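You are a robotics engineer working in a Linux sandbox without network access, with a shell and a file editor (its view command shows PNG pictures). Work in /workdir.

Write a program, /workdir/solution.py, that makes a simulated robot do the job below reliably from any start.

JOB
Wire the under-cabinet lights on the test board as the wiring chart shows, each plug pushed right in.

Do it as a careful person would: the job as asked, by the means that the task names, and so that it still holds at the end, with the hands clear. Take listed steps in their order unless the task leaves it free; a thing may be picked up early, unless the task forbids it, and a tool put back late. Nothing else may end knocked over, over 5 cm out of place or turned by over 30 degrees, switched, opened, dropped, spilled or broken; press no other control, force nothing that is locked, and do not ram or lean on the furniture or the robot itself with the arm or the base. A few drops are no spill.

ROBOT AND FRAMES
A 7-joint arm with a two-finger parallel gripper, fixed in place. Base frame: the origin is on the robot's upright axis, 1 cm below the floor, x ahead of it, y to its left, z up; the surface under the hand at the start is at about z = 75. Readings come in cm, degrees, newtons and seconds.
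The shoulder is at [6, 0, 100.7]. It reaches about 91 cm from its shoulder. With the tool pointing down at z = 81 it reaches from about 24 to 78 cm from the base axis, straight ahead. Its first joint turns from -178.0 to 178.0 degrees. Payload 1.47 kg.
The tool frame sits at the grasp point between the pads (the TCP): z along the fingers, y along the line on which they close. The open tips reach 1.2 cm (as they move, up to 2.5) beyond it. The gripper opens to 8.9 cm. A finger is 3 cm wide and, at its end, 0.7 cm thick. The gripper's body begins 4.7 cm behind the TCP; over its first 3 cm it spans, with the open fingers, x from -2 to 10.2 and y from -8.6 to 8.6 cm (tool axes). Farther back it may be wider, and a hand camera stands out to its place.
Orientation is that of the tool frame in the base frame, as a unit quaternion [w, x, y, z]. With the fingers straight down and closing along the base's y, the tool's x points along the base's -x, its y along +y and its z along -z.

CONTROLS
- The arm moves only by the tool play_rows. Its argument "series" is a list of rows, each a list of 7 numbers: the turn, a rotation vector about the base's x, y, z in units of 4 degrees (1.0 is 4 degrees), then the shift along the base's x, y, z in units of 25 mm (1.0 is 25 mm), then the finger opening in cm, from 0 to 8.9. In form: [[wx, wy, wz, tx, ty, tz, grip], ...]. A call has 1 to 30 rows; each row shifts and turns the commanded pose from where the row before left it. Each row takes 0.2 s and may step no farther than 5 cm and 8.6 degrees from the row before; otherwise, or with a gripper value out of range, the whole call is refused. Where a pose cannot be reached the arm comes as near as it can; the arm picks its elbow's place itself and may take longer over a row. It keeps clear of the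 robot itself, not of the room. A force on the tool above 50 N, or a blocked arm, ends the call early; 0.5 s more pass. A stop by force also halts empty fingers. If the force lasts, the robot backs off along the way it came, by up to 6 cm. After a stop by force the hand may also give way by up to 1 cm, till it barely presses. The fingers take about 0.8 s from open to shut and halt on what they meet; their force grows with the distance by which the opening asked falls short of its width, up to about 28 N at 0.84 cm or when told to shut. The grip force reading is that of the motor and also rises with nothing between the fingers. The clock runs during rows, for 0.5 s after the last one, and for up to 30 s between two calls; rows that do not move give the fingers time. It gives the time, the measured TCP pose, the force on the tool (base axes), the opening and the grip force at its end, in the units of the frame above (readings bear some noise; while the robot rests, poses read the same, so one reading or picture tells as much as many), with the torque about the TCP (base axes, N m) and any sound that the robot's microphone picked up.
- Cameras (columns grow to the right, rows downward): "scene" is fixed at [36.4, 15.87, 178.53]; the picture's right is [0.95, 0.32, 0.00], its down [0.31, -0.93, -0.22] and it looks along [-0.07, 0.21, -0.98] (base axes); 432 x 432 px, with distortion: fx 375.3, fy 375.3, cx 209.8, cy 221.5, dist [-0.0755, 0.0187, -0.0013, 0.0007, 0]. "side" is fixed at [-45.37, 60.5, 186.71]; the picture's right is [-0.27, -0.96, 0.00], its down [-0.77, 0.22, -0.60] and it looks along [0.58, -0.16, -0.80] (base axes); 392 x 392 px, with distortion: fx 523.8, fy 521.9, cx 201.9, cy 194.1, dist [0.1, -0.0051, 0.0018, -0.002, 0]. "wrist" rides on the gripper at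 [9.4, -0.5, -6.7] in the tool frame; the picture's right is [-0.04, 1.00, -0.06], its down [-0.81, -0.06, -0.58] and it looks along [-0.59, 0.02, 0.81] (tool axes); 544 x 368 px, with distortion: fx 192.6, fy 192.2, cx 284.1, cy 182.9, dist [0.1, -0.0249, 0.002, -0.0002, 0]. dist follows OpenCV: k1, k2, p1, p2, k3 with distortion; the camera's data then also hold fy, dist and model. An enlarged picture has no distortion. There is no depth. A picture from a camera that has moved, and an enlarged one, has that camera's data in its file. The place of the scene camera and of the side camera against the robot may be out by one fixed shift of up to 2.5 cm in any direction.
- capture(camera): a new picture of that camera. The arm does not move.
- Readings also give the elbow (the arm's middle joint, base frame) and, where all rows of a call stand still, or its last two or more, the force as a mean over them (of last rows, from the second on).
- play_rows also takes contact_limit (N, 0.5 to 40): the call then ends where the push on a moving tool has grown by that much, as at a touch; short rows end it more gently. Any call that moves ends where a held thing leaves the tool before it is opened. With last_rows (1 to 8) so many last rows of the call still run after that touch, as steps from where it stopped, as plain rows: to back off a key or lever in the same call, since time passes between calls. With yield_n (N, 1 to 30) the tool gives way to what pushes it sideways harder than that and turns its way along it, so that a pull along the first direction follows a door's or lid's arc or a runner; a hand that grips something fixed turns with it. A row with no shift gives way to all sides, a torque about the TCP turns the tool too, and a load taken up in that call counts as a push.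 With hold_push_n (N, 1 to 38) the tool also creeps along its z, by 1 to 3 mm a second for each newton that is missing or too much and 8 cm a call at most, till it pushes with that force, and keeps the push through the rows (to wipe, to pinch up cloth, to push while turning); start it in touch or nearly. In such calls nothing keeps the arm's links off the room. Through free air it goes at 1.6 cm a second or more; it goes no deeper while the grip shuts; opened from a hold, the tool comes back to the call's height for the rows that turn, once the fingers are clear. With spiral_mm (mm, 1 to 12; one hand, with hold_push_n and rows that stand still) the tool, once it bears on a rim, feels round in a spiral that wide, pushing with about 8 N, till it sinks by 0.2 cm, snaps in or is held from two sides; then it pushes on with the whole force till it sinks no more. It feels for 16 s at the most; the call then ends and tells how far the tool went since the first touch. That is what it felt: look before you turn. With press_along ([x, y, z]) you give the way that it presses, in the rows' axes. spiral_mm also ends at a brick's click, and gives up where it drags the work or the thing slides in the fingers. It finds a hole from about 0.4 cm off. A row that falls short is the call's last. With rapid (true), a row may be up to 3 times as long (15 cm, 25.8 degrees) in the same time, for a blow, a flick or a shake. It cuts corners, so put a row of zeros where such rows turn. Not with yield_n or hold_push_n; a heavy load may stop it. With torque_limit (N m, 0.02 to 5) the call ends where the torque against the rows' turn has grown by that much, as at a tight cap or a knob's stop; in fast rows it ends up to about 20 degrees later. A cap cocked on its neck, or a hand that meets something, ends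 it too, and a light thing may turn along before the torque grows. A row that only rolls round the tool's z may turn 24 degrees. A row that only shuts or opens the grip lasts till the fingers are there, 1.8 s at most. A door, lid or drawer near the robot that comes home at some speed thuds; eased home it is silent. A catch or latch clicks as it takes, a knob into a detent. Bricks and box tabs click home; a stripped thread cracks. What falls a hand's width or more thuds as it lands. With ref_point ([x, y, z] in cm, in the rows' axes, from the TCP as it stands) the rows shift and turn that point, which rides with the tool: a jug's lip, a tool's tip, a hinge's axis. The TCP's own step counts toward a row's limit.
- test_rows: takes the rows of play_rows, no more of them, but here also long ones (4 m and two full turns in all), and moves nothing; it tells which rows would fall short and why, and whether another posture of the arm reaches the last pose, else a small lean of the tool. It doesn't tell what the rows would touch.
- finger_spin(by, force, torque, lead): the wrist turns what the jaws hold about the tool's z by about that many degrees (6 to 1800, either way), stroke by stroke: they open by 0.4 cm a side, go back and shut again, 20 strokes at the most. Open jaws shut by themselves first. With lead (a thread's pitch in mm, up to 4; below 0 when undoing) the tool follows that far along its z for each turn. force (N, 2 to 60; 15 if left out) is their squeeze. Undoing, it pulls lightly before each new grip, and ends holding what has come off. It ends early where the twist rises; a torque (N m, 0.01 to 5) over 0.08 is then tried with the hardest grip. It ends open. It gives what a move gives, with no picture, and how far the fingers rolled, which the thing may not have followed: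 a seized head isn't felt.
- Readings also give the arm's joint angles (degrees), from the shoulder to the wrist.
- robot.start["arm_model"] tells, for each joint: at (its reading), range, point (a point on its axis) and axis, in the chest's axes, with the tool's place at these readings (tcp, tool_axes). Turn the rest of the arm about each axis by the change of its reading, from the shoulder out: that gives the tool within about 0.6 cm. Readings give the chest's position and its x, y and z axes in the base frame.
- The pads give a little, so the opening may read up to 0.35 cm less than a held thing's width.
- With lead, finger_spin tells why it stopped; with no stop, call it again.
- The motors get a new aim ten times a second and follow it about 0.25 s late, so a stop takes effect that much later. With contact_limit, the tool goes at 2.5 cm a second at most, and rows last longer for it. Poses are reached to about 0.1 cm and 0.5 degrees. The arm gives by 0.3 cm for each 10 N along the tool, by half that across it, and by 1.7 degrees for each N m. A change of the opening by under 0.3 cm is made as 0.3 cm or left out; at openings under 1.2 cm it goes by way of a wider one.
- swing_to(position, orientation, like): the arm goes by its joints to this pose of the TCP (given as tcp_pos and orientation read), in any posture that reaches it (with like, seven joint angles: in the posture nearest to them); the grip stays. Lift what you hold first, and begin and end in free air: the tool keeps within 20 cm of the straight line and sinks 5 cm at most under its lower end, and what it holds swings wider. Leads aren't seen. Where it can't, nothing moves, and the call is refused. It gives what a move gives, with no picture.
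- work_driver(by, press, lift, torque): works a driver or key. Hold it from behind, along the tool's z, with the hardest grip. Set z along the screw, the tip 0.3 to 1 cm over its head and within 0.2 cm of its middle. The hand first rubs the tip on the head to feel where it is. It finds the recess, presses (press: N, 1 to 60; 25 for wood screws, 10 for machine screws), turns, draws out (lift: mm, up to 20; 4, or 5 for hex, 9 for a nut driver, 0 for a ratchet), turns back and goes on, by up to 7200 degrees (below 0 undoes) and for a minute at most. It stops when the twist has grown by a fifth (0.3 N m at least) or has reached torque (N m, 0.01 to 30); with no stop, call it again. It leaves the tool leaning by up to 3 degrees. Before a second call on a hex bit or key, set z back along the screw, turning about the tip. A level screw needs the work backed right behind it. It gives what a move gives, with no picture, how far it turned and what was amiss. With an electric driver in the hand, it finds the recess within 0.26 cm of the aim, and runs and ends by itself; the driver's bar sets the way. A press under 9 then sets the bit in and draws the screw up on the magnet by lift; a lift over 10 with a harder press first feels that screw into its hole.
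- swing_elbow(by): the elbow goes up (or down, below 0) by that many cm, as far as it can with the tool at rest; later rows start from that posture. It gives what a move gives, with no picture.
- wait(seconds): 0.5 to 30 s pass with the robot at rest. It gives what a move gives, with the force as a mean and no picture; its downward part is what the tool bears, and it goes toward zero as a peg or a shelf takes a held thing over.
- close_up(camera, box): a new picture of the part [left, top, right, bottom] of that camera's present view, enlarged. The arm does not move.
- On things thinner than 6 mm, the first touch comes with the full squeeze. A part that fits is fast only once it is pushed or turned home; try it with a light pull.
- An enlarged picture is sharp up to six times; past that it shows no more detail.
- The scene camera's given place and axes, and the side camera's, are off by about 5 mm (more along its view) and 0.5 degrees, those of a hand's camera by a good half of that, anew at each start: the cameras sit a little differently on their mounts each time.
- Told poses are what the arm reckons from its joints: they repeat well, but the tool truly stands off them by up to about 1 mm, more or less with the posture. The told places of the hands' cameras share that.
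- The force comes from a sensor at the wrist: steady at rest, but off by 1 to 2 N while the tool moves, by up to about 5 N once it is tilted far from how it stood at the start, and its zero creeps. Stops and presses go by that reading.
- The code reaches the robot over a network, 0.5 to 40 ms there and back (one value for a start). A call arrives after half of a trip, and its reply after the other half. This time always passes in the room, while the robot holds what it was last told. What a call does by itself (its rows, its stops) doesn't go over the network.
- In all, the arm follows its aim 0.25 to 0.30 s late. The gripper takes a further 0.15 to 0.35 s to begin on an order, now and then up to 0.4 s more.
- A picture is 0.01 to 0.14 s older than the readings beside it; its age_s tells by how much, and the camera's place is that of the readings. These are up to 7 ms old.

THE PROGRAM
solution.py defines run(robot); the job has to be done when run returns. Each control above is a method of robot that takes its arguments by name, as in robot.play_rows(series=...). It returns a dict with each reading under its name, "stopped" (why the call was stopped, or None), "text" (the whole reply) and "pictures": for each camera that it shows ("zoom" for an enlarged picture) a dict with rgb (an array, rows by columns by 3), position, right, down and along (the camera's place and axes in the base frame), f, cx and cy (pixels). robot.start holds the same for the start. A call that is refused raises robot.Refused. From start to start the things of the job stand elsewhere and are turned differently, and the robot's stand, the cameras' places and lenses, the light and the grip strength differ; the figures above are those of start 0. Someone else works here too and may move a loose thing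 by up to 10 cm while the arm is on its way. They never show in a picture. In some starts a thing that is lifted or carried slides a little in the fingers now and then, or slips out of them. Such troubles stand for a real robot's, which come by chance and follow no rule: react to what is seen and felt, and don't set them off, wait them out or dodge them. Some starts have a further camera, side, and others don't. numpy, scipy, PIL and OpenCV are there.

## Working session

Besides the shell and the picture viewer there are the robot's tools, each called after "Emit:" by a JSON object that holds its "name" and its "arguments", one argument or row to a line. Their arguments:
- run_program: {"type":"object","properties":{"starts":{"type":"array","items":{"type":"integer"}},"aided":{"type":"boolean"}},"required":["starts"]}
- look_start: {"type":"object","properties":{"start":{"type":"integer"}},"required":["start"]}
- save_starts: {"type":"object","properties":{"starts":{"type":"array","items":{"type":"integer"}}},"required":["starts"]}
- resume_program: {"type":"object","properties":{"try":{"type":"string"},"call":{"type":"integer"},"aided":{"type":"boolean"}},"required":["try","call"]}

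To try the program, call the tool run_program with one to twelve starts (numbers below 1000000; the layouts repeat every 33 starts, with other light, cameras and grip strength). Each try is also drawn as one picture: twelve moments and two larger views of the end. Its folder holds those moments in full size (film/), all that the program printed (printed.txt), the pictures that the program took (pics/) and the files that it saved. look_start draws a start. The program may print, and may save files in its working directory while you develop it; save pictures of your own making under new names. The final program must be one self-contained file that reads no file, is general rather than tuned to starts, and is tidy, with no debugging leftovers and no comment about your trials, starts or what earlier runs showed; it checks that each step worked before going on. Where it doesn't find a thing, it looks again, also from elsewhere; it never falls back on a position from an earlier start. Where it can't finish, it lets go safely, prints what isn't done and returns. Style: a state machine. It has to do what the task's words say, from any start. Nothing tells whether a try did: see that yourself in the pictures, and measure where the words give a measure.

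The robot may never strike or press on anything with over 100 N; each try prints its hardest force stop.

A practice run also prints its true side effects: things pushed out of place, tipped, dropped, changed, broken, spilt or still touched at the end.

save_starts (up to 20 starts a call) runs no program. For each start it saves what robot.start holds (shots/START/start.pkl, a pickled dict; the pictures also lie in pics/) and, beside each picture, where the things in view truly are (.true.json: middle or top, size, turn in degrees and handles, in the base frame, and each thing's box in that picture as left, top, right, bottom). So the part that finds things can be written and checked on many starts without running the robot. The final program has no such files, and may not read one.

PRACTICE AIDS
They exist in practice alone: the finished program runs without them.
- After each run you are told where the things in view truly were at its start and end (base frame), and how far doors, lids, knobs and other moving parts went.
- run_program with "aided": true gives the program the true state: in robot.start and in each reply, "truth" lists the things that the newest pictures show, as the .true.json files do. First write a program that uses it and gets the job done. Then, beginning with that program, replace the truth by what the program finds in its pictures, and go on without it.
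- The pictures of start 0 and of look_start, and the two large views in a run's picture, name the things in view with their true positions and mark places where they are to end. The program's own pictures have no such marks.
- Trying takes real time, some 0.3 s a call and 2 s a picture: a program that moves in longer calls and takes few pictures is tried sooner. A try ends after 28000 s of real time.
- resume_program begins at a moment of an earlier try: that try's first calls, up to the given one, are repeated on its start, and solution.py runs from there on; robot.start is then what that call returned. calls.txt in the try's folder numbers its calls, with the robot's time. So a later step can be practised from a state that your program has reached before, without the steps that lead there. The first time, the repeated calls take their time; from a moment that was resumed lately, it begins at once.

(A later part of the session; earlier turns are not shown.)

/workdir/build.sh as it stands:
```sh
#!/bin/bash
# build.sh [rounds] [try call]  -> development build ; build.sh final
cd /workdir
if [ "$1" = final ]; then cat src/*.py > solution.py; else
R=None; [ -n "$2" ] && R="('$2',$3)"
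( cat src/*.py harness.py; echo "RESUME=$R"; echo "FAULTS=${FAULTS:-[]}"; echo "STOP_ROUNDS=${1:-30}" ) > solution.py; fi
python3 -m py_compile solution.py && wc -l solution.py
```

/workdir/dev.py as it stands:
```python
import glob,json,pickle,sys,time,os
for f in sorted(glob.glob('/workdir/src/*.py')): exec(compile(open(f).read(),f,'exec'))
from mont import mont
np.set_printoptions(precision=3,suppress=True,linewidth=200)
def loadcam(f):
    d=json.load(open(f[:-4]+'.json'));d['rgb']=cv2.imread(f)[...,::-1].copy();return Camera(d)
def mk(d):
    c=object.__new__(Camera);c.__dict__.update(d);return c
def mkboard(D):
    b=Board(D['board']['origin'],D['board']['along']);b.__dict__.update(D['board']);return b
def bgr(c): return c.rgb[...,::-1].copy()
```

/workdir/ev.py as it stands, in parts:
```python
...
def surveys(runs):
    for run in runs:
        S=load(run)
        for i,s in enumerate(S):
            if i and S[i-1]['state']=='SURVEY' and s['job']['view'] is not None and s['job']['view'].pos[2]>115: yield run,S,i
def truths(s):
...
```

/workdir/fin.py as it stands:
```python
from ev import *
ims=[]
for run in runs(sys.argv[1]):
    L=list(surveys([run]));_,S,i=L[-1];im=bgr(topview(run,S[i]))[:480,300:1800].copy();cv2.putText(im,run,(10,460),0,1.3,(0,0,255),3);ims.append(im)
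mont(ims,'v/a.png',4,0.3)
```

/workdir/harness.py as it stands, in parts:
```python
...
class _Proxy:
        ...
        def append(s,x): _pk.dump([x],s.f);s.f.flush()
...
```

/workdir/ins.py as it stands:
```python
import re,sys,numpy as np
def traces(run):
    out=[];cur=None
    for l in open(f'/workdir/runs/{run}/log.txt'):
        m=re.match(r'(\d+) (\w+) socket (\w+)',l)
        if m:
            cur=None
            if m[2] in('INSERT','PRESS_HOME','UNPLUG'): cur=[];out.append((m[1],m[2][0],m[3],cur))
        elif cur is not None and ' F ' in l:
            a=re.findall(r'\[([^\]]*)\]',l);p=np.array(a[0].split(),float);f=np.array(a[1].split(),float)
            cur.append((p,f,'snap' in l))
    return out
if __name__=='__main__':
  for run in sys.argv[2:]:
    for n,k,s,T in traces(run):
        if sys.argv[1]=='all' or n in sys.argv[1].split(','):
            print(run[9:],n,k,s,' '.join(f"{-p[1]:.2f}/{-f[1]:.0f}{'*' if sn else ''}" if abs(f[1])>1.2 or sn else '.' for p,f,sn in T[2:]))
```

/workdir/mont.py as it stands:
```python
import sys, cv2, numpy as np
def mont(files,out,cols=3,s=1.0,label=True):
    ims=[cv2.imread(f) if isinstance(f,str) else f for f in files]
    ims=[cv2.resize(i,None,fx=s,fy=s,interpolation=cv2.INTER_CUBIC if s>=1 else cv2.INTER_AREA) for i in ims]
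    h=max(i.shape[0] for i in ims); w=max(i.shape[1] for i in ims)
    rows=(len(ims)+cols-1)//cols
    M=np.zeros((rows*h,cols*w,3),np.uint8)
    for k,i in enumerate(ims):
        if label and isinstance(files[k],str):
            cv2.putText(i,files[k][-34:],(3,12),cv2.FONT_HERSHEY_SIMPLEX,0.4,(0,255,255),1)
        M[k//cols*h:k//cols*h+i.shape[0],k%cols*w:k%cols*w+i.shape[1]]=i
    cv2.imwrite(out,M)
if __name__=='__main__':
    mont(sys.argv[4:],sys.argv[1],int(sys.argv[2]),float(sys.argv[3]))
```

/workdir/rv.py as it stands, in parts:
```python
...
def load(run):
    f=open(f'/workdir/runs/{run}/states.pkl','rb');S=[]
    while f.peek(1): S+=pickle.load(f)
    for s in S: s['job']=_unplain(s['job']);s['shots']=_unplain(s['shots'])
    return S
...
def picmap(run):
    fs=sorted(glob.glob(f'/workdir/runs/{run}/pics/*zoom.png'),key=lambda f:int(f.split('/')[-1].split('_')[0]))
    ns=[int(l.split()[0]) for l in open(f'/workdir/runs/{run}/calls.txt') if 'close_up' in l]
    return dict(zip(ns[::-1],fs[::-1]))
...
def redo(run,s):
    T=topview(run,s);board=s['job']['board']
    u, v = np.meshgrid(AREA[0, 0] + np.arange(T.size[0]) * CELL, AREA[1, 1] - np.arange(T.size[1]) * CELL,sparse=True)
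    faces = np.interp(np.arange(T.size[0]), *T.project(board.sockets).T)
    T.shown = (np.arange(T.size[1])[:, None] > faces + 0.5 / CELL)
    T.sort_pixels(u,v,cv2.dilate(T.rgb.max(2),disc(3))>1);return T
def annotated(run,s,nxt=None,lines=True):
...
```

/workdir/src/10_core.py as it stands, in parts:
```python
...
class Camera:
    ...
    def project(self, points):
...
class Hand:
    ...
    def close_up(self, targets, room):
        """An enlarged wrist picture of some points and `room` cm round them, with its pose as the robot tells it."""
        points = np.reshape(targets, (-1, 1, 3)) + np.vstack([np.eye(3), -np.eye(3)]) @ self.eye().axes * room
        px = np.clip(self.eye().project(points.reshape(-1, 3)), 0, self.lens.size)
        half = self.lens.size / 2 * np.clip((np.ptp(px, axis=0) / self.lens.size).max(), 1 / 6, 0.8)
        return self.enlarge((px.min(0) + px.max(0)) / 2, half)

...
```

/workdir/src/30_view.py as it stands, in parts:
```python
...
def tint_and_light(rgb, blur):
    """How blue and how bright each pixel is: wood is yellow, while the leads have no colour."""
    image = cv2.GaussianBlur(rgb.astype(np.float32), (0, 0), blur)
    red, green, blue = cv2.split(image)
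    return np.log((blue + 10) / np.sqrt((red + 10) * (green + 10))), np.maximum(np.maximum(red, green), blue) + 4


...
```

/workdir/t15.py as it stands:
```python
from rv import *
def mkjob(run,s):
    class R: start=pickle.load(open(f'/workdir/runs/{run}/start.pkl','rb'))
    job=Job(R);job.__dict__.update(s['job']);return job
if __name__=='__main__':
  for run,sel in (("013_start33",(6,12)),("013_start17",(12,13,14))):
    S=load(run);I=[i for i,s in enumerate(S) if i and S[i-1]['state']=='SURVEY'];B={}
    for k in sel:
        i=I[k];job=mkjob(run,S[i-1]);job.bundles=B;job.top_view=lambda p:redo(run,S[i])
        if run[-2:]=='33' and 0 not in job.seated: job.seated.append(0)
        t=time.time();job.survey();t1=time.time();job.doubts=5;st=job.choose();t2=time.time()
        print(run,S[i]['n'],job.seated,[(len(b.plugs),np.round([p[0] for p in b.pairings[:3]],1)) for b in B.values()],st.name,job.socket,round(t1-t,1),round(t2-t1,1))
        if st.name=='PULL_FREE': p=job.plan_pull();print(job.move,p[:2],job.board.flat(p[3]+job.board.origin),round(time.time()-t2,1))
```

Emit:
{"name": "run_program", "arguments": {
  "starts": [73,72,205,301],
  "aided": true
}}

```text
start 73: the program ran to its end; ended at 929 s after 941 calls; force stops 0; side effects: none; picture: runs/033_start73/film.png
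truly, at the start (base frame, cm): black lead middle [12.3, 44.1, 74.5]; black lead plug middle [18.0, 53.4, 74.8], turned -55.0 degrees; black lead plug middle [22.4, 48.7, 74.8], turned -44.0 degrees; black lead middle [23.7, 23.3, 74.5]; black lead plug middle [19.2, 35.0, 74.8], turned 0.0 degrees; black lead plug middle [33.1, 32.1, 74.8], turned -29.0 degrees; white lead middle [28.1, 27.9, 74.6]; white lead plug middle [32.0, 38.6, 74.8], turned -15.0 degrees; white lead plug middle [35.5, 35.1, 74.8], turned -12.0 degrees; white lead middle [36.5, 18.3, 74.5]; white lead plug middle [42.7, 27.0, 74.8], turned -39.0 degrees; white lead plug middle [46.7, 22.7, 74.8], turned -54.0 degrees; white lead middle [41.1, 4.4, 74.5]; white lead plug middle [44.5, 14.0, 74.8], turned -53.0 degrees; white lead plug middle [53.9, 8.4, 74.8], turned -60.0 degrees; white lead middle [60.4, 0.7, 74.5]
truly, at the end (base frame, cm): black lead middle [21.0, 49.2, 75.8]; black lead plug middle [26.1, 58.9, 77.3], turned -46.0 degrees; black lead plug middle [30.5, 54.3, 77.3], turned -46.0 degrees; black lead middle [31.6, 38.3, 76.0]; black lead plug middle [33.5, 51.2, 77.4], turned -46.0 degrees; black lead plug middle [44.3, 40.1, 77.3], turned -46.0 degrees; white lead middle [35.4, 34.3, 75.8]; white lead plug middle [39.0, 45.6, 77.3], turned -45.0 degrees; white lead plug middle [48.7, 35.5, 77.3], turned -46.0 degrees; white lead middle [45.3, 24.9, 75.7]; white lead plug middle [46.5, 37.8, 77.3], turned -45.0 degrees; white lead plug middle [58.5, 25.5, 77.3], turned -47.0 degrees; white lead middle [50.9, 19.3, 75.7]; white lead plug middle [50.9, 33.2, 77.3], turned -45.0 degrees; white lead plug middle [64.8, 19.1, 77.3], turned -46.0 degrees; white lead middle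 [54.6, 16.0, 76.0]
All six leads are plugged in as the chart shows.

start 72: the program ran to its end; ended at 950 s after 885 calls; force stops 0; side effects: none; picture: runs/033_start72/film.png
truly, at the start (base frame, cm): black lead middle [42.5, 42.9, 74.9]; black lead plug middle [53.8, 44.6, 75.3], turned -104.0 degrees; black lead plug middle [51.7, 40.7, 75.3], turned -81.0 degrees; black lead middle [43.0, 32.2, 74.9]; black lead plug middle [54.1, 37.9, 75.3], turned -78.0 degrees; black lead plug middle [52.2, 23.1, 75.3], turned -122.0 degrees; white lead middle [40.5, 22.3, 74.9]; white lead plug middle [52.8, 19.6, 75.3], turned -112.0 degrees; white lead plug middle [46.1, 13.2, 75.3], turned -143.0 degrees; white lead middle [38.1, -1.2, 74.9]; white lead plug middle [47.4, 6.7, 75.3], turned -47.0 degrees; white lead plug middle [48.2, -2.8, 75.3], turned -68.0 degrees; white lead middle [45.9, -14.4, 74.9]; white lead plug middle [55.0, -11.7, 75.3], turned -97.0 degrees; white lead plug middle [57.7, -15.6, 75.3], turned -87.0 degrees; white lead middle [44.4, -23.9, 75.0]
truly, at the end (base frame, cm): black lead middle [46.0, 32.7, 76.2]; black lead plug middle [56.0, 37.5, 77.7], turned -86.0 degrees; black lead plug middle [56.4, 31.0, 77.7], turned -86.0 degrees; black lead middle [47.0, 18.1, 76.2]; black lead plug middle [56.7, 26.8, 77.7], turned -86.0 degrees; black lead plug middle [57.7, 11.1, 77.7], turned -86.0 degrees; white lead middle [47.2, 11.0, 76.1]; white lead plug middle [57.2, 18.9, 77.7], turned -86.0 degrees; white lead plug middle [58.1, 4.9, 77.7], turned -87.0 degrees; white lead middle [48.6, -0.7, 76.0]; white lead plug middle [57.9, 8.0, 77.7], turned -86.0 degrees; white lead plug middle [58.9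, -9.0, 77.7], turned -87.0 degrees; white lead middle [49.4, -8.7, 76.2]; white lead plug middle [58.3, 1.8, 77.7], turned -86.0 degrees; white lead plug middle [59.8, -18.0, 77.7], turned -87.0 degrees; white lead middle [50.2, -13.8, 76.3]
All six leads are plugged in as the chart shows.

start 205: the program ran to its end; ended at 1077 s after 981 calls; force stops 0; side effects: none; picture: runs/033_start205/film.png
truly, at the start (base frame, cm): black lead middle [12.3, 44.1, 74.5]; black lead plug middle [18.0, 53.4, 74.8], turned -55.0 degrees; black lead plug middle [22.4, 48.7, 74.8], turned -44.0 degrees; black lead middle [23.7, 23.3, 74.5]; black lead plug middle [19.2, 35.0, 74.8], turned 0.0 degrees; black lead plug middle [33.1, 32.1, 74.8], turned -29.0 degrees; white lead middle [28.1, 27.9, 74.6]; white lead plug middle [32.0, 38.6, 74.8], turned -15.0 degrees; white lead plug middle [35.5, 35.1, 74.8], turned -12.0 degrees; white lead middle [36.5, 18.3, 74.5]; white lead plug middle [42.7, 27.0, 74.8], turned -39.0 degrees; white lead plug middle [46.7, 22.7, 74.8], turned -54.0 degrees; white lead middle [41.1, 4.4, 74.5]; white lead plug middle [44.5, 14.0, 74.8], turned -53.0 degrees; white lead plug middle [53.9, 8.4, 74.8], turned -60.0 degrees; white lead middle [60.4, 0.7, 74.5]
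truly, at the end (base frame, cm): black lead middle [21.0, 49.2, 75.9]; black lead plug middle [26.1, 58.9, 77.4], turned -46.0 degrees; black lead plug middle [30.5, 54.3, 77.3], turned -46.0 degrees; black lead middle [31.5, 38.5, 75.9]; black lead plug middle [33.5, 51.2, 77.3], turned -46.0 degrees; black lead plug middle [44.3, 40.1, 77.4], turned -46.0 degrees; white lead middle [35.4, 34.2, 75.8]; white lead plug middle [39.0, 45.5, 77.3], turned -45.0 degrees; white lead plug middle [48.7, 35.5, 77.3], turned -46.0 degrees; white lead middle [45.4, 24.8, 75.7]; white lead plug middle [46.5, 37.8, 77.3], turned -45.0 degrees; white lead plug middle [58.5, 25.5, 77.3], turned -47.0 degrees; white lead middle [50.7, 19.4, 75.7]; white lead plug middle [50.9, 33.2, 77.4], turned -45.0 degrees; white lead plug middle [64.8, 19.0, 77.3], turned -46.0 degrees; white lead middle [54.5, 16.0, 76.1]
All six leads are plugged in as the chart shows.

start 301: the program ran to its end; ended at 1118 s after 1122 calls; force stops 0; side effects: none; picture: runs/033_start301/film.png
truly, at the start (base frame, cm): black lead middle [8.2, 55.3, 74.3]; black lead plug middle [3.8, 62.7, 74.6], turned 5.0 degrees; black lead plug middle [10.3, 68.3, 74.6], turned 19.0 degrees; black lead middle [5.3, 34.0, 74.2]; black lead plug middle [7.8, 43.1, 74.7], turned -81.0 degrees; black lead plug middle [16.7, 38.7, 74.8], turned -49.0 degrees; white lead middle [15.5, 38.5, 74.4]; white lead plug middle [22.3, 47.8, 74.6], turned -54.0 degrees; white lead plug middle [26.5, 42.0, 74.6], turned -54.0 degrees; white lead middle [33.4, 30.0, 74.3]; white lead plug middle [32.5, 41.7, 74.6], turned -23.0 degrees; white lead plug middle [41.5, 37.9, 74.6], turned -16.0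 degrees; white lead middle [40.5, 24.9, 74.4]; white lead plug middle [45.0, 35.4, 74.6], turned -39.0 degrees; white lead plug middle [46.0, 31.9, 74.6], turned -1.0 degrees; white lead middle [40.9, 4.4, 74.3]
truly, at the end (base frame, cm): black lead middle [9.9, 58.5, 75.6]; black lead plug middle [16.0, 66.8, 77.1], turned -45.0 degrees; black lead plug middle [20.5, 62.3, 77.1], turned -46.0 degrees; black lead middle [22.4, 46.1, 75.5]; black lead plug middle [23.5, 59.2, 77.1], turned -46.0 degrees; black lead plug middle [34.3, 48.1, 77.2], turned -46.0 degrees; white lead middle [26.5, 40.8, 75.6]; white lead plug middle [29.0, 53.6, 77.1], turned -45.0 degrees; white lead plug middle [38.7, 43.6, 77.1], turned -46.0 degrees; white lead middle [35.5, 32.8, 75.6]; white lead plug middle [36.5, 45.8, 77.1], turned -45.0 degrees; white lead plug middle [48.5, 33.6, 77.1], turned -46.0 degrees; white lead middle [40.7, 27.7, 75.5]; white lead plug middle [41.0, 41.3, 77.1], turned -45.0 degrees; white lead plug middle [54.8, 27.2, 77.1], turned -46.0 degrees; white lead middle [44.5, 24.3, 75.7]
All six leads are plugged in as the chart shows.
```

```bash
cd /workdir; python3 seq.py 033; python3 fin.py 033
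```

```text
start72  [0]<w0,1>7 [1]5 [2]9! [3] [4] [5]UL [6]9 [7]10 [8]8 [9]11 [10]3 [11]6! [12] [13] [14]UL [15]6 [16]4 [17]2 [18]1 [19]0! [20] [21]0 [22]  3.7 350 MB [+++++] depth -0.1 0.0
start73  [0]9 [1]5 [2]F [3]F [4]3! [5] [6]10 [7]7 [8]8 [9]3 [10]6 [11]2! [12] [13]4 [14]2 [15]1 [16]0 [17]11! [18] [19]11 [20]  3.8 343 MB [+++++] depth 0.0 0.1
start205  [0]9' [1]5 [2]F [3]<b#2> [4]<b21,39>10! [5]<b21,39> [6]<b#3>7 [7]<b#3> [8]<b#3>10 [9]<b21,39>F [10]<b20,38>3 [11]<b19,39>6 [12]<b18,41>8' [13]<b17,41>11! [14]<b17,41> [15]<b#3>11 [16]<b#3> [17]<b#3>1 [18]<b21,39>0 [19]<b#3> [20]<b#3> [21]<b21,41>2 [22]<b20,21>4! [23]<b20,21> [24]<b19,55> [25]<b18,54>UL [26]<b17,54>4 [27]<b16,54>  4.1 334 MB [+++++] depth 0.0 0.1
start301  [0]<w0,3>10' [1]<w0,3>5 [2]9! [3] [4] [5]UL [6]7 [7]9 [8]11 [9]F [10]8 [11]3 [12]6! [13] [14]F [15]F [16]6 [17]F [18]2 [19]4 [20]1 [21]0! [22] [23] [24]UL [25]0 [26]  3.9 338 MB [+++++] depth 0.0 0.1Traceback (most recent call last):
  File "/workdir/fin.py", line 1, in <module>
    from ev import *
  File "/workdir/ev.py", line 1, in <module>
    from t15 import *
  File "/workdir/t15.py", line 1, in <module>
    from rv import *
  File "/workdir/rv.py", line 12, in <module>
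    @functools.lru_cache(None)
     ^^^^^^^^^
NameError: name 'functools' is not defined. Did you forget to import 'functools'?
```

View /workdir/v/a.png

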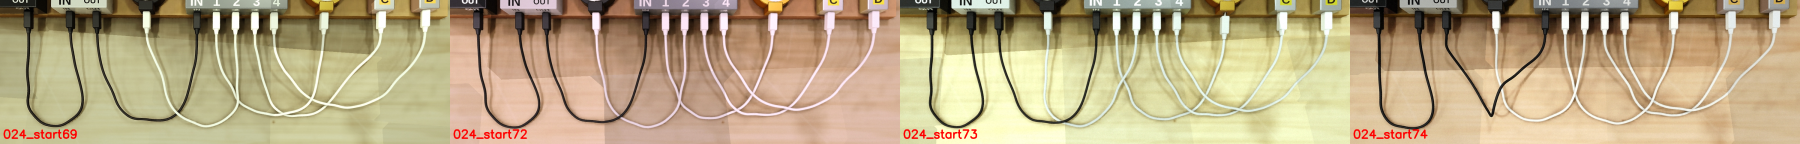

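```bash
cd /workdir && sed -i '1i import functools' rv.py && python3 fin.py 033; cat rv.py; cat t32.py; cat t33.py; ls runs/033_start205/*.jpg
```

```text
import functools
from dev import *
import dev
exec(open('/workdir/harness.py').read().split('def _plain')[1].split('def run(')[0].join(['def _plain','']))
COLS=[(0,0,255),(0,170,0),(255,0,0),(255,0,255),(0,160,255),(200,200,0)]
def load(run):
    f=open(f'/workdir/runs/{run}/states.pkl','rb');S=[]
    while f.peek(1): S+=pickle.load(f)
    for s in S: s['job']=_unplain(s['job']);s['shots']=_unplain(s['shots'])
    return S
def shot(run,sh):
    c=sh[1];c.rgb=cv2.imread(picmap(run)[sh[0]])[...,::-1].copy();return c
@functools.lru_cache(None)
def picmap(run):
    fs=sorted(glob.glob(f'/workdir/runs/{run}/pics/*zoom.png'),key=lambda f:int(f.split('/')[-1].split('_')[0]))
    ns=[int(l.split()[0]) for l in open(f'/workdir/runs/{run}/calls.txt') if 'close_up' in l]
    return dict(zip(ns[::-1],fs[::-1]))
def draw(c,p,im=None,col=(0,255,0)):
    im=bgr(c) if im is None else im
    pts,n,_=p.outline(c)
    for q in c.project(p.place(pts)): cv2.circle(im,tuple(np.int32(np.round(q*16))),14,col,-1,cv2.LINE_AA,4)
    return im
def topview(run,s):
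    j=s['job'];T=j['view'];T.rgb=cv2.imread(f"/workdir/runs/{run}/top{s['n']:04d}.jpg")[...,::-1].copy();return T
def redo(run,s):
    T=topview(run,s);board=s['job']['board']
    u, v = np.meshgrid(AREA[0, 0] + np.arange(T.size[0]) * CELL, AREA[1, 1] - np.arange(T.size[1]) * CELL,sparse=True)
    faces = np.interp(np.arange(T.size[0]), *T.project(board.sockets).T)
    T.shown = (np.arange(T.size[1])[:, None] > faces + 0.5 / CELL)
    T.sort_pixels(u,v,cv2.dilate(T.rgb.max(2),disc(3))>1);return T
def annotated(run,s,nxt=None,lines=True):
    T=topview(run,s);im=bgr(T);j=s['job']
    for c in COLOURS:
        if lines:
            for k,l in enumerate(j['bundles'][c].pairings[0][1].values()): cv2.polylines(im,[np.int32(T.project(l))],False,COLS[k],2)
        for p,so in zip(j['bundles'][c].plugs,j['bundles'][c].sockets):
            if so is None: cv2.arrowedLine(im,*map(tuple,np.int32(T.project([p.at(-2.5),p.at(0)]))),(255,128,0),2)
    if nxt and nxt['state'] in ('INSPECT','PULL_FREE'): cv2.circle(im,tuple(np.int32(T.project(nxt['job']['plug'].middle))),50,(0,0,255),2)
    cv2.putText(im,f"{s['n']} {nxt['state'] if nxt else ''} {nxt['job']['socket'] if nxt else ''}",(150,760),0,1.6,(0,0,255),4)
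    return im[:780]
if __name__=='__main__':
    run=sys.argv[1];S=load(run);I=[i for i,s in enumerate(S) if i and S[i-1]['state']=='SURVEY']
    sel=[I[int(k)] for k in sys.argv[2].split(',')] if len(sys.argv)>2 else I
    n=len(sel);cols=1 if n==1 else 2 if n<=6 else 3 if n<=15 else 4
    mont([annotated(run,S[i],S[i+1] if i+1<len(S) else None) for i in sel],'v/a.png',cols,min(0.8,0.95/cols))
# re-run plug finding + tracing on recorded surveys, against the truth
from ev import *
step=int(sys.argv[2]);tot=np.zeros(4,int);E=[];M=[];ims=[]
for run in runs(sys.argv[1]):
    out=[]
    for k,(_,S,i) in enumerate(surveys([run])):
        if k%step: continue
        s=S[i];T=redo(run,s);job=mkjob(run,s);job.view=T;b=job.board;tr=truths(s)
        for c in COLOURS:
            tt=[t for t in tr if t['name'][:5]==c]
            d=[np.linalg.norm(b.sockets-b.inward*1.2-t['centre'],axis=1) for t in tt]
            so=sorted({int(x.argmin()) for x in d if x.min()<1}|({x for x in job.seated if job.colour_of(x)==c} if run[:3]!='023' else set()));seated=[job.plug_in(x) for x in so]
            F=find_plugs(T,c,job.scale,seated);n=(4 if c=='black' else 8)-len(so);P=[p for _,p in F[:n]]
            if n>0 and len(F)>=n: M.append((F[n-1][0],F[n][0] if len(F)>n else 0))
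            for x in so:
                pr=job.protrusion(x)
                if pr is None or pr>3.15: out.append(f"{s['n']}:seat{x}={pr and round(pr,1)}");tot[3]+=1
            for t,x in zip(tt,d):
                if x.min()<1: continue
                e=[(np.linalg.norm((p.at(-1.215)-t['centre'])[:2]),abs(np.degrees(wrapped(p.yaw-np.radians(t['yaw']+90))))) for p in P];e=min(e,default=(9,0));tot[0]+=1
                if e[0]>0.8 or 20<e[1]<160: out.append(f"{s['n']}:{c[0]}{e[0]:.1f}/{e[1]:.0f}");tot[1]+=1
                else: E.append(e[0])
            if n>0:
                pr=trace(T,c,seated+P,CABLE_LENGTH)
                if len(pr)>1 and pr[1][0]-pr[0][0]<6: tot[2]+=1
    if out: print(run,*out)
M=np.array(M);print('plugs, wrong, doubtful traces, seats',tot,'err',np.percentile(E,[50,95,99]),'weakest',np.percentile(M[:,0],[0,2,10,50]),'false',np.percentile(M[:,1],[90,98,100]))
from ev import *
ims=[];seen=[]
for run in runs(sys.argv[1]):
    for k,(_,S,i) in enumerate(surveys([run])):
        if k%int(sys.argv[2]): continue
        s=S[i];T=redo(run,s);job=mkjob(run,s);b=job.board;tr=truths(s)
        for c in COLOURS:
            tt=[t for t in tr if t['name'][:5]==c]
            d=[np.linalg.norm(b.sockets-b.inward*1.2-t['centre'],axis=1) for t in tt]
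            so=sorted({int(x.argmin()) for x in d if x.min()<1});F=find_plugs(T,c,job.scale,[job.plug_in(x) for x in so])
            for t,x in zip(tt,d):
                if x.min()<1: continue
                e,sc,p=min([(np.linalg.norm((p.at(-1.215)-t['centre'])[:2]),sc,p) for sc,p in F],default=(9,0,None))
                if (e>0.6 or sc<0.52) and sum(r==run and np.linalg.norm(q-np.array(t['centre']))<0.5 for r,q in seen)<1:
                    seen.append((run,t['centre']));x,y=np.int32(T.project(t['centre']));im=draw(T,p) if p else bgr(T)
                    m=np.uint8(np.dstack([T.masks['white'],T.masks['black'],T.masks['black']])*255)
                    im=cv2.resize(np.vstack([cv2.getRectSubPix(q,(130,130),(int(x),int(y))) for q in (im,m)]),None,fx=1.7,fy=1.7)
                    cv2.putText(im,f"{run[9:]} {s['n']} e{e:.1f} s{sc:.2f}",(2,14),0,0.5,(0,0,255),1);ims.append(im)
print(len(ims));mont(ims[:16],'v/a.png',8,1)
runs/033_start205/top0090.jpg
runs/033_start205/top0138.jpg
runs/033_start205/top0182.jpg
runs/033_start205/top0209.jpg
runs/033_start205/top0227.jpg
runs/033_start205/top0266.jpg
runs/033_start205/top0284.jpg
runs/033_start205/top0327.jpg
runs/033_start205/top0345.jpg
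runs/033_start205/top0389.jpg
runs/033_start205/top0416.jpg
runs/033_start205/top0458.jpg
runs/033_start205/top0500.jpg
runs/033_start205/top0552.jpg
runs/033_start205/top0591.jpg
runs/033_start205/top0609.jpg
runs/033_start205/top0653.jpg
runs/033_start205/top0671.jpg
runs/033_start205/top0715.jpg
runs/033_start205/top0757.jpg
runs/033_start205/top0775.jpg
runs/033_start205/top0793.jpg
runs/033_start205/top0838.jpg
runs/033_start205/top0875.jpg
runs/033_start205/top0891.jpg
runs/033_start205/top0909.jpg
runs/033_start205/top0938.jpg
runs/033_start205/top0981.jpg
```

View /workdir/v/a.png

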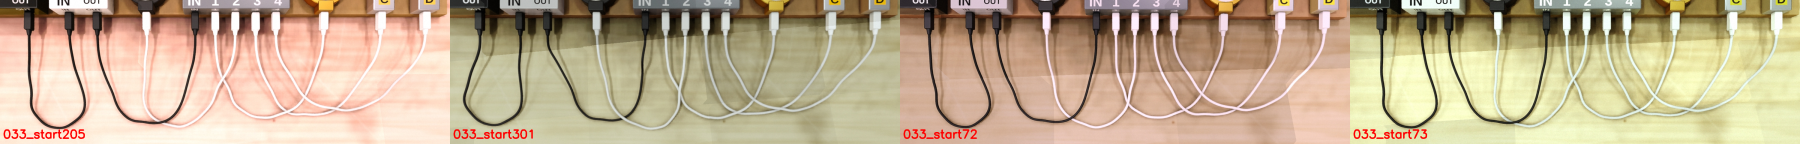

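```bash
cd /workdir && cat > t40.py <<'E'
from ev import *
run=sys.argv[1];ims=[]
for k,(_,S,i) in enumerate(surveys([run])):
    if k not in map(int,sys.argv[2].split(',')): continue
    s=S[i];a=annotated(run,s);T=redo(run,s)
    m=np.uint8(np.dstack([T.masks['white'],T.masks['black'],np.maximum(T.masks['black'],0.3*~T.table)])*255)
    print(k,T.edges,T.tints)
    ims+=[a,m[:780]]
mont(ims,'v/a.png',2,0.47)
E
python3 t40.py 033_start205 2,3,4,6
```

```text
2 (np.float64(-33.849999999999994), np.float64(51.05000000000001), np.float64(-31.05)) {'black': np.float32(-0.07705232), 'white': np.float32(-4.172334e-06)}
3 (np.float64(-33.849999999999994), np.float64(51.10000000000001), np.float64(-30.000000000000004)) {'black': np.float32(-0.0720306), 'white': np.float32(0.00031942988)}
4 (np.float64(-33.849999999999994), np.float64(51.10000000000001), np.float64(-31.2)) {'black': np.float32(-0.0739371), 'white': np.float32(0.0)}
6 (np.float64(-33.75), np.float64(51.10000000000001), np.float64(-31.150000000000002)) {'black': np.float32(-0.07429915), 'white': np.float32(-2.563003e-06)}
```

View /workdir/v/a.png

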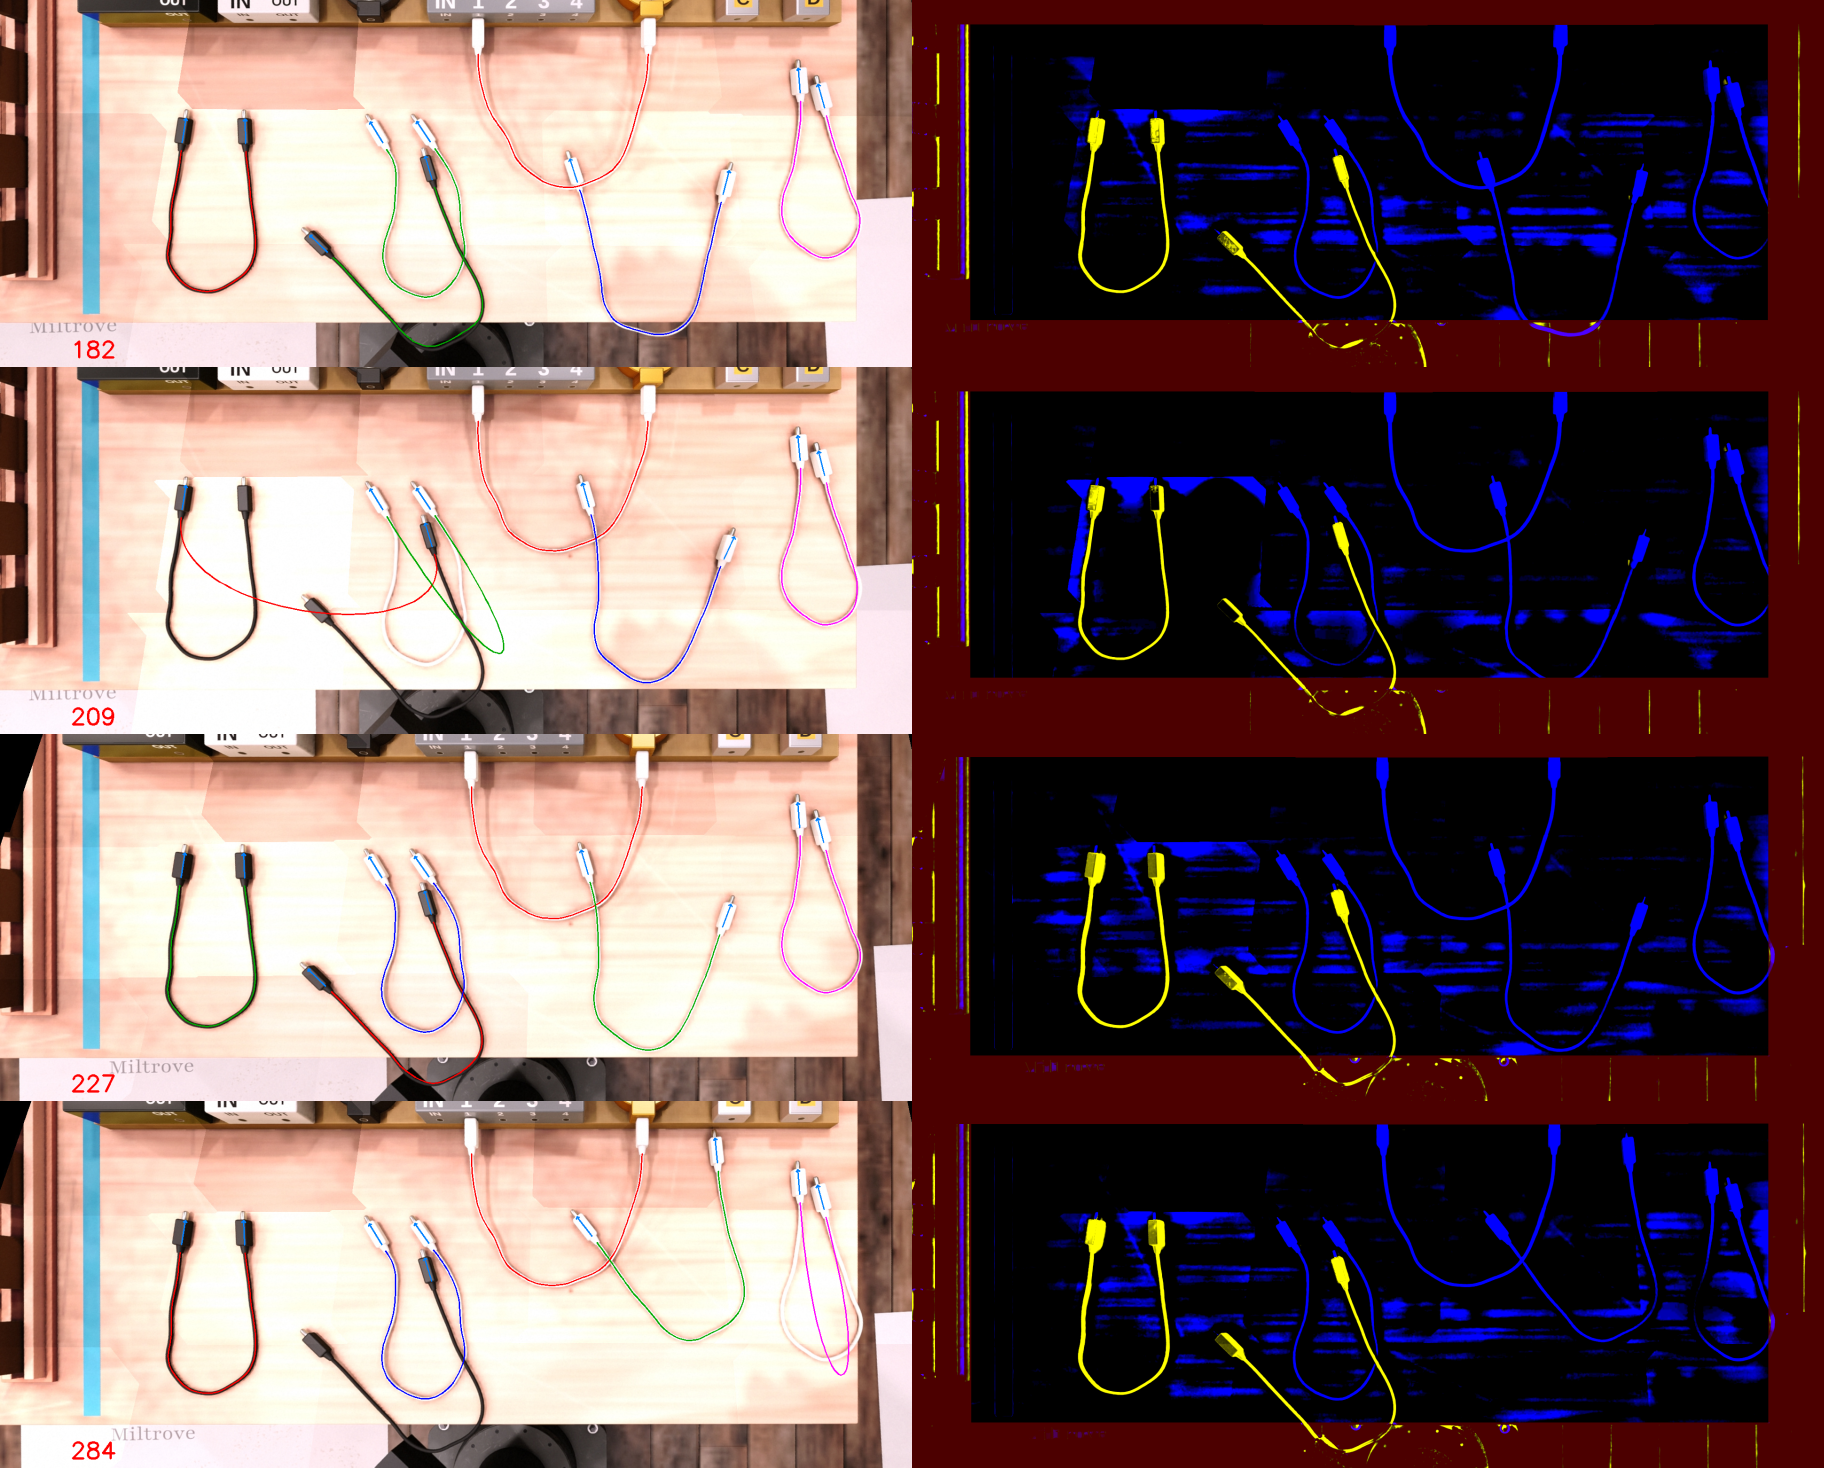

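```bash
cd /workdir && cat t38.py; cat > t41.py <<'E'
import glob,cv2,numpy as np,pickle
R={}
for d in sorted(glob.glob('/workdir/runs/0*')):
    fs=sorted(glob.glob(d+'/top*.jpg'))
    if not fs: continue
    im=cv2.imread(fs[0])
    if im.shape[1]<1800: continue
    m=im[260:620,400:1700].reshape(-1,3)[:,::-1]
    try:
        P=pickle.load(open(d+'/start.pkl','rb'))['pictures'];w=np.asarray(P['wrist']['rgb']).reshape(-1,3)
    except Exception: continue
    R[d.split('start')[-1]]=(round((m.max(1)>250).mean(),2),np.median(m,0),w.mean(0).round(),np.percentile(w.max(1),[50,75,90]))
print(len(R))
for k,v in sorted(R.items(),key=lambda kv:-kv[1][1].sum())[:14]: print(k,*v)
E
python3 t41.py; ls runs/033_start205/pics | sed -n 20,45p | tr '\n' ' '
```

```text
from dev import *
R={}
for d in sorted(glob.glob('shots/*'),key=lambda d:int(d.split('/')[1])):
    n=int(d.split('/')[1]);st=pickle.load(open(d+'/start.pkl','rb'))
    f=find_board(Camera(st['pictures']['scene']))
    if f is None: print(n,'no board');continue
    b=Board(*f);c=Camera(st['pictures']['wrist'])
    px=c.project(np.array([b.point(u,v,74.5) for u in range(-25,48) for v in range(-28,-4)]));px=px[(c.margin(px)>3)&(px[:,1]<230)]
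    if len(px)<50: print(n,'no wood');continue
    im=c.rgb.astype(np.float32);w=np.median(sample(im,px[None])[0],0);g=im.mean(2)
    noise=np.median(abs(sample(g-cv2.blur(g,(3,3)),px[None])));lg=np.log(g+20)
    sharp=np.percentile(abs(cv2.Laplacian(lg,-1)),99.5)/np.percentile(abs(cv2.Laplacian(cv2.GaussianBlur(lg,(0,0),2),-1)),99.5)
    R[n]=(np.log((w[2]+10)/np.sqrt((w[0]+10)*(w[1]+10))),np.log(w[0]/w[1]),w.max(),noise,sharp,np.linalg.norm((b.sockets-SHOULDER)[:,:2],axis=1).max(),-b.flat(SHOULDER)[1],c.focal[0],np.percentile(g,3))
pickle.dump(R,open('light.pkl','wb'))
N=np.array(list(R));A=np.array(list(R.values()));done={int(d.split('start')[-1]) for d in glob.glob('runs/02*')}
for k,name in enumerate('tint redgreen light noise sharp far dist focal dark'.split()):
    o=np.argsort(A[:,k]);t=A[[n in done for n in N],k]
    print(name,'tried',np.round([t.min(),t.max()],2),'low',[(int(N[i]),round(float(A[i,k]),2)) for i in o[:4]],'high',[(int(N[i]),round(float(A[i,k]),2)) for i in o[::-1][:4]])
58
38 0.92 [255. 254. 221.] [166. 150. 140.] [200. 254. 255.]
280 0.92 [255. 255. 207.] [171. 149. 131.] [200. 245. 255.]
205 0.91 [254. 239. 221.] [186. 166. 138.] [242. 254. 255.]
68 0.83 [255. 252. 200.] [163. 145. 120.] [179. 238. 246.]
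285 0.92 [255. 254. 196.] [186. 166. 142.] [228. 253. 255.]
19 0.59 [254. 235. 193.] [174. 154. 130.] [220. 255. 255.]
56 0.45 [249. 244. 181.] [150. 141. 125.] [149. 242. 255.]
10 0.44 [249. 228. 196.] [168. 154. 138.] [207. 253. 255.]
62 0.21 [227. 239. 207.] [142. 149. 122.] [156. 232. 254.]
20 0.81 [254. 229. 186.] [134. 114.  98.] [146. 222. 243.]
61 0.86 [254. 228. 184.] [148. 139. 122.] [163. 234. 250.]
71 0.34 [245. 220. 198.] [134. 117. 106.] [144. 220. 238.]
73 0.19 [235. 238. 185.] [131. 133. 109.] [148. 216. 233.]
263 0.13 [218. 239. 196.] [144. 146. 140.] [195. 231. 244.]
012_zoom.png 015_zoom.json 015_zoom.png 016_zoom.json 016_zoom.png 018_zoom.json 018_zoom.png 020_zoom.json 020_zoom.png 023_zoom.json 023_zoom.png 024_zoom.json 024_zoom.png 027_zoom.json 027_zoom.png 028_zoom.json 028_zoom.png 030_zoom.json 030_zoom.png 032_zoom.json 032_zoom.png 033_zoom.json 033_zoom.png 034_zoom.json 034_zoom.png 037_zoom.json 
```

```bash
cd /workdir && cat > t42.py <<'E'
from rv import *
run=sys.argv[1];M=picmap(run);ims=[]
for n in map(int,sys.argv[2].split(',')):
    ks=[];k=n
    while k in M: ks.append(k);k-=1
    row=[]
    for k in ks[::-1]:
        im=cv2.imread(M[k]);row.append(int(im.mean()));cv2.putText(im,str(k),(5,60),0,2,(0,0,255),4);ims.append(im)
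    print(n,row)
    while len(ims)%9: ims.append(ims[-1]*0)
mont(ims,'v/a.png',9,0.36)
E
python3 t42.py 033_start205 182,209; grep -E '^ *(17[0-2]|19[7-9]) ' runs/033_start205/calls.txt
```

```text
182 [145, 145, 194, 164, 233, 217, 188, 236, 157, 196, 242, 168, 165, 207, 208]
209 [139, 153, 206, 176, 240, 230, 182, 230, 167, 196, 229, 175, 171, 198, 209]
170 209.9 s close_up
171 210.0 s close_up
172 210.0 s close_up
197 245.9 s close_up
198 245.9 s close_up
199 246.0 s close_up
```

View /workdir/v/a.png

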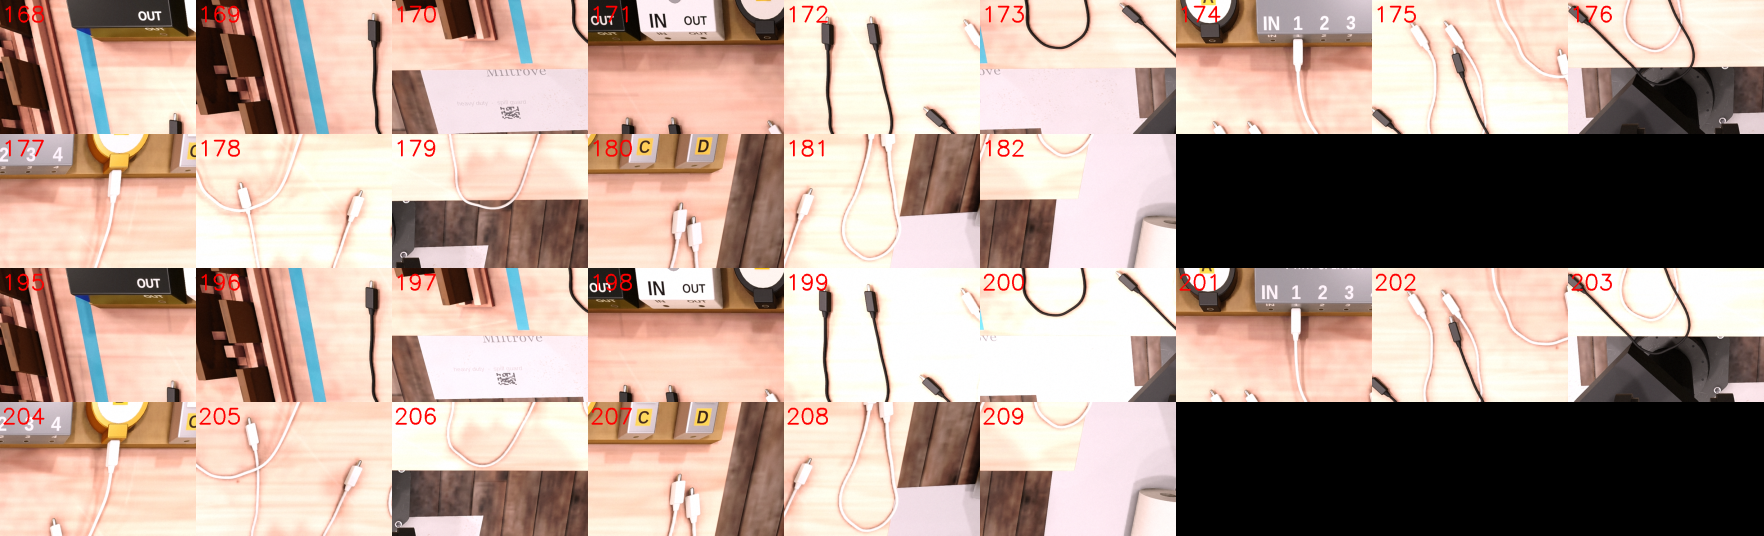

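```bash
cd /workdir && ls src && ./build.sh final && cat > solution.py <<'E'
import numpy as np
def run(robot):
    def shot(box): return int(np.median(np.asarray(robot.close_up(camera="wrist", box=box)["pictures"]["zoom"]["rgb"])[...,2]))
    print('same box',[shot([190,120,300,194]) for _ in range(8)])
    print('box moved by a pixel',[shot([190+k,120,300+k,194]) for k in range(8)])
    out=[]
    for _ in range(6):
        robot.play_rows(series=[[0,0,0,0,0,0,2.2]]);out.append(shot([190,120,300,194]))
    print('after a rest',out)
E
sed -n 193,197p runs/033_start205/calls.txt
```

```text
10_core.py
20_board.py
25_chart.py
30_view.py
40_plug.py
50_trace.py
60_plan.py
70_job.py
1805 solution.py
193 243.6 s play_rows
194 245.7 s play_rows
195 245.8 s close_up
196 245.8 s close_up
197 245.9 s close_up
```

Emit:
{"name": "resume_program", "arguments": {
  "try": "033_start205",
  "call": 90
}}

```text
start 205: the program ran to its end; ended at 98 s after 28 calls; force stops 0; side effects: none; picture: runs/034_start205/film.png
truly, at the start (base frame, cm): black lead middle [12.3, 44.1, 74.5]; black lead plug middle [18.0, 53.4, 74.8], turned -55.0 degrees; black lead plug middle [22.4, 48.7, 74.8], turned -44.0 degrees; black lead middle [23.7, 23.3, 74.5]; black lead plug middle [19.2, 35.0, 74.8], turned 0.0 degrees; black lead plug middle [33.1, 32.1, 74.8], turned -29.0 degrees; white lead middle [28.1, 27.9, 74.6]; white lead plug middle [32.0, 38.6, 74.8], turned -15.0 degrees; white lead plug middle [35.5, 35.1, 74.8], turned -12.0 degrees; white lead middle [36.5, 18.3, 74.5]; white lead plug middle [42.7, 27.0, 74.8], turned -39.0 degrees; white lead plug middle [46.7, 22.7, 74.8], turned -54.0 degrees; white lead middle [41.1, 4.4, 74.5];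 white lead plug middle [44.5, 14.0, 74.8], turned -53.0 degrees; white lead plug middle [53.9, 8.4, 74.8], turned -60.0 degrees; white lead middle [60.4, 0.7, 74.5]
truly, at the end (base frame, cm): black lead middle [12.3, 44.1, 74.5]; black lead plug middle [18.0, 53.4, 74.8], turned -55.0 degrees; black lead plug middle [22.4, 48.7, 74.8], turned -44.0 degrees; black lead middle [23.7, 23.3, 74.5]; black lead plug middle [19.2, 35.0, 74.8], turned 0.0 degrees; black lead plug middle [33.1, 32.1, 74.8], turned -29.0 degrees; white lead middle [28.1, 27.9, 74.6]; white lead plug middle [32.0, 38.6, 74.8], turned -15.0 degrees; white lead plug middle [35.5, 35.1, 74.8], turned -12.0 degrees; white lead middle [36.5, 18.3, 74.5]; white lead plug middle [42.7, 27.0, 74.8], turned -39.0 degrees; white lead plug middle [46.7, 22.7, 74.8], turned -54.0 degrees; white lead middle [41.1, 4.4, 74.5]; white lead plug middle [44.5, 14.0, 74.8], turned -53.0 degrees; white lead plug middle [53.9, 8.4, 74.8], turned -60.0 degrees; white lead middle [60.4, 0.7, 74.5]
same box [187, 179, 204, 190, 194, 199, 187, 190]
box moved by a pixel [187, 192, 188, 185, 188, 186, 189, 184]
after a rest [182, 189, 191, 201, 199, 194]
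```

```bash
cd /workdir && ./build.sh 45 && cat dev.py | head -20 && cat > t43.py <<'E'
from ev import *
for run in sys.argv[1].split(','):
    for k,(_,S,i) in enumerate(surveys([run])):
        if k not in (0,3,6): continue
        s=S[i];T=redo(run,s);tint,light=tint_and_light(T.rgb,0.8);m=T.table.copy();m[:120]=False;m[:,:380]=False
        wl=np.median(light[m]);sh=m&(light>0.6*wl)&(light<245)
        out=[]
        for t in truths(s):
            if t['name'][:5]=='black':
                x,y=np.int32(T.project(np.array(t['centre'])+[0,0,0.5]));out.append((round(float(np.median(tint[y-4:y+5,x-4:x+5])),2),int(np.median(light[y-4:y+5,x-4:x+5]))))
        print(run,k,'wood',round(float(np.median(tint[m])),2),int(wl),'unclipped',round(sh.sum()/m.sum(),2),np.percentile(tint[sh],[25,50,75]).round(2),{c:round(float(v),2) for c,v in T.tints.items()},sorted(set(out)))
E
python3 t43.py 033_start205,031_start38,032_start280,032_start285,033_start73
```

```text
1911 solution.py
import glob,json,pickle,sys,time,os
for f in sorted(glob.glob('/workdir/src/*.py')): exec(compile(open(f).read(),f,'exec'))
from mont import mont
np.set_printoptions(precision=3,suppress=True,linewidth=200)
def loadcam(f):
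    d=json.load(open(f[:-4]+'.json'));d['rgb']=cv2.imread(f)[...,::-1].copy();return Camera(d)
def mk(d):
    c=object.__new__(Camera);c.__dict__.update(d);return c
def mkboard(D):
    b=Board(D['board']['origin'],D['board']['along']);b.__dict__.update(D['board']);return b
def bgr(c): return c.rgb[...,::-1].copy()
033_start205 0 wood -0.12 258 unclipped 0.04 [-0.27 -0.24 -0.17] {'black': -0.08, 'white': -0.0} [(-0.05, 113), (-0.04, 100), (-0.04, 106), (-0.04, 112)]
033_start205 3 wood -0.11 258 unclipped 0.04 [-0.28 -0.25 -0.17] {'black': -0.07, 'white': 0.0} [(-0.05, 114), (-0.05, 131), (-0.04, 107), (-0.04, 125)]
033_start205 6 wood -0.09 258 unclipped 0.03 [-0.29 -0.26 -0.18] {'black': -0.07, 'white': -0.0} [(-0.06, 92), (-0.06, 99), (-0.05, 110), (-0.05, 122)]
031_start38 0 wood -0.16 258 unclipped 0.04 [-0.33 -0.29 -0.17] {'black': -0.03, 'white': 0.0} [(0.0, 89), (-0.0, 106), (-0.0, 111), (0.0, 122)]
031_start38 3 wood -0.16 258 unclipped 0.05 [-0.34 -0.32 -0.22] {'black': -0.04, 'white': -0.0} [(-0.01, 93), (-0.0, 68), (0.0, 79), (0.0, 113)]
031_start38 6 wood -0.15 258 unclipped 0.05 [-0.35 -0.33 -0.27] {'black': -0.04, 'white': 0.0} [(-0.01, 96), (0.0, 65), (0.0, 78), (-0.0, 111)]
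032_start280 0 wood -0.23 258 unclipped 0.06 [-0.45 -0.42 -0.35] {'black': -0.16, 'white': -0.0} [(-0.12, 99), (-0.11, 109), (-0.11, 130), (-0.1, 119)]
032_start280 3 wood -0.24 258 unclipped 0.04 [-0.47 -0.42 -0.32] {'black': -0.17, 'white': -0.0} [(-0.12, 103), (-0.11, 106), (-0.1, 116), (-0.1, 126)]
032_start280 6 wood -0.22 258 unclipped 0.07 [-0.46 -0.43 -0.41] {'black': -0.14, 'white': -0.01} [(-0.13, 94), (-0.11, 134), (-0.1, 66), (-0.1, 122)]
032_start285 0 wood -0.28 258 unclipped 0.09 [-0.5  -0.46 -0.43] {'black': -0.15, 'white': -0.01} [(-0.08, 103), (-0.07, 102), (-0.07, 116), (-0.06, 124)]
032_start285 3 wood -0.29 258 unclipped 0.15 [-0.52 -0.48 -0.44] {'black': -0.14, 'white': -0.06} [(-0.09, 58), (-0.08, 127), (-0.07, 104), (-0.07, 106)]
032_start285 6 wood -0.26 258 unclipped 0.11 [-0.52 -0.47 -0.43] {'black': -0.16, 'white': -0.01} [(-0.09, 60), (-0.08, 85), (-0.08, 110)]
033_start73 0 wood -0.24 242 unclipped 0.57 [-0.3  -0.26 -0.23] {'black': -0.07, 'white': 0.0} [(-0.23, 89), (-0.17, 95), (-0.08, 98), (-0.06, 103)]
033_start73 3 wood -0.24 230 unclipped 0.86 [-0.29 -0.25 -0.22] {'black': -0.08, 'white': 0.01} [(-0.22, 95), (-0.13, 97), (-0.07, 94), (-0.05, 91)]
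033_start73 6 wood -0.24 242 unclipped 0.55 [-0.31 -0.27 -0.24] {'black': -0.06, 'white': 0.0} [(-0.25, 165), (-0.23, 99), (-0.13, 95), (-0.06, 100)]
```

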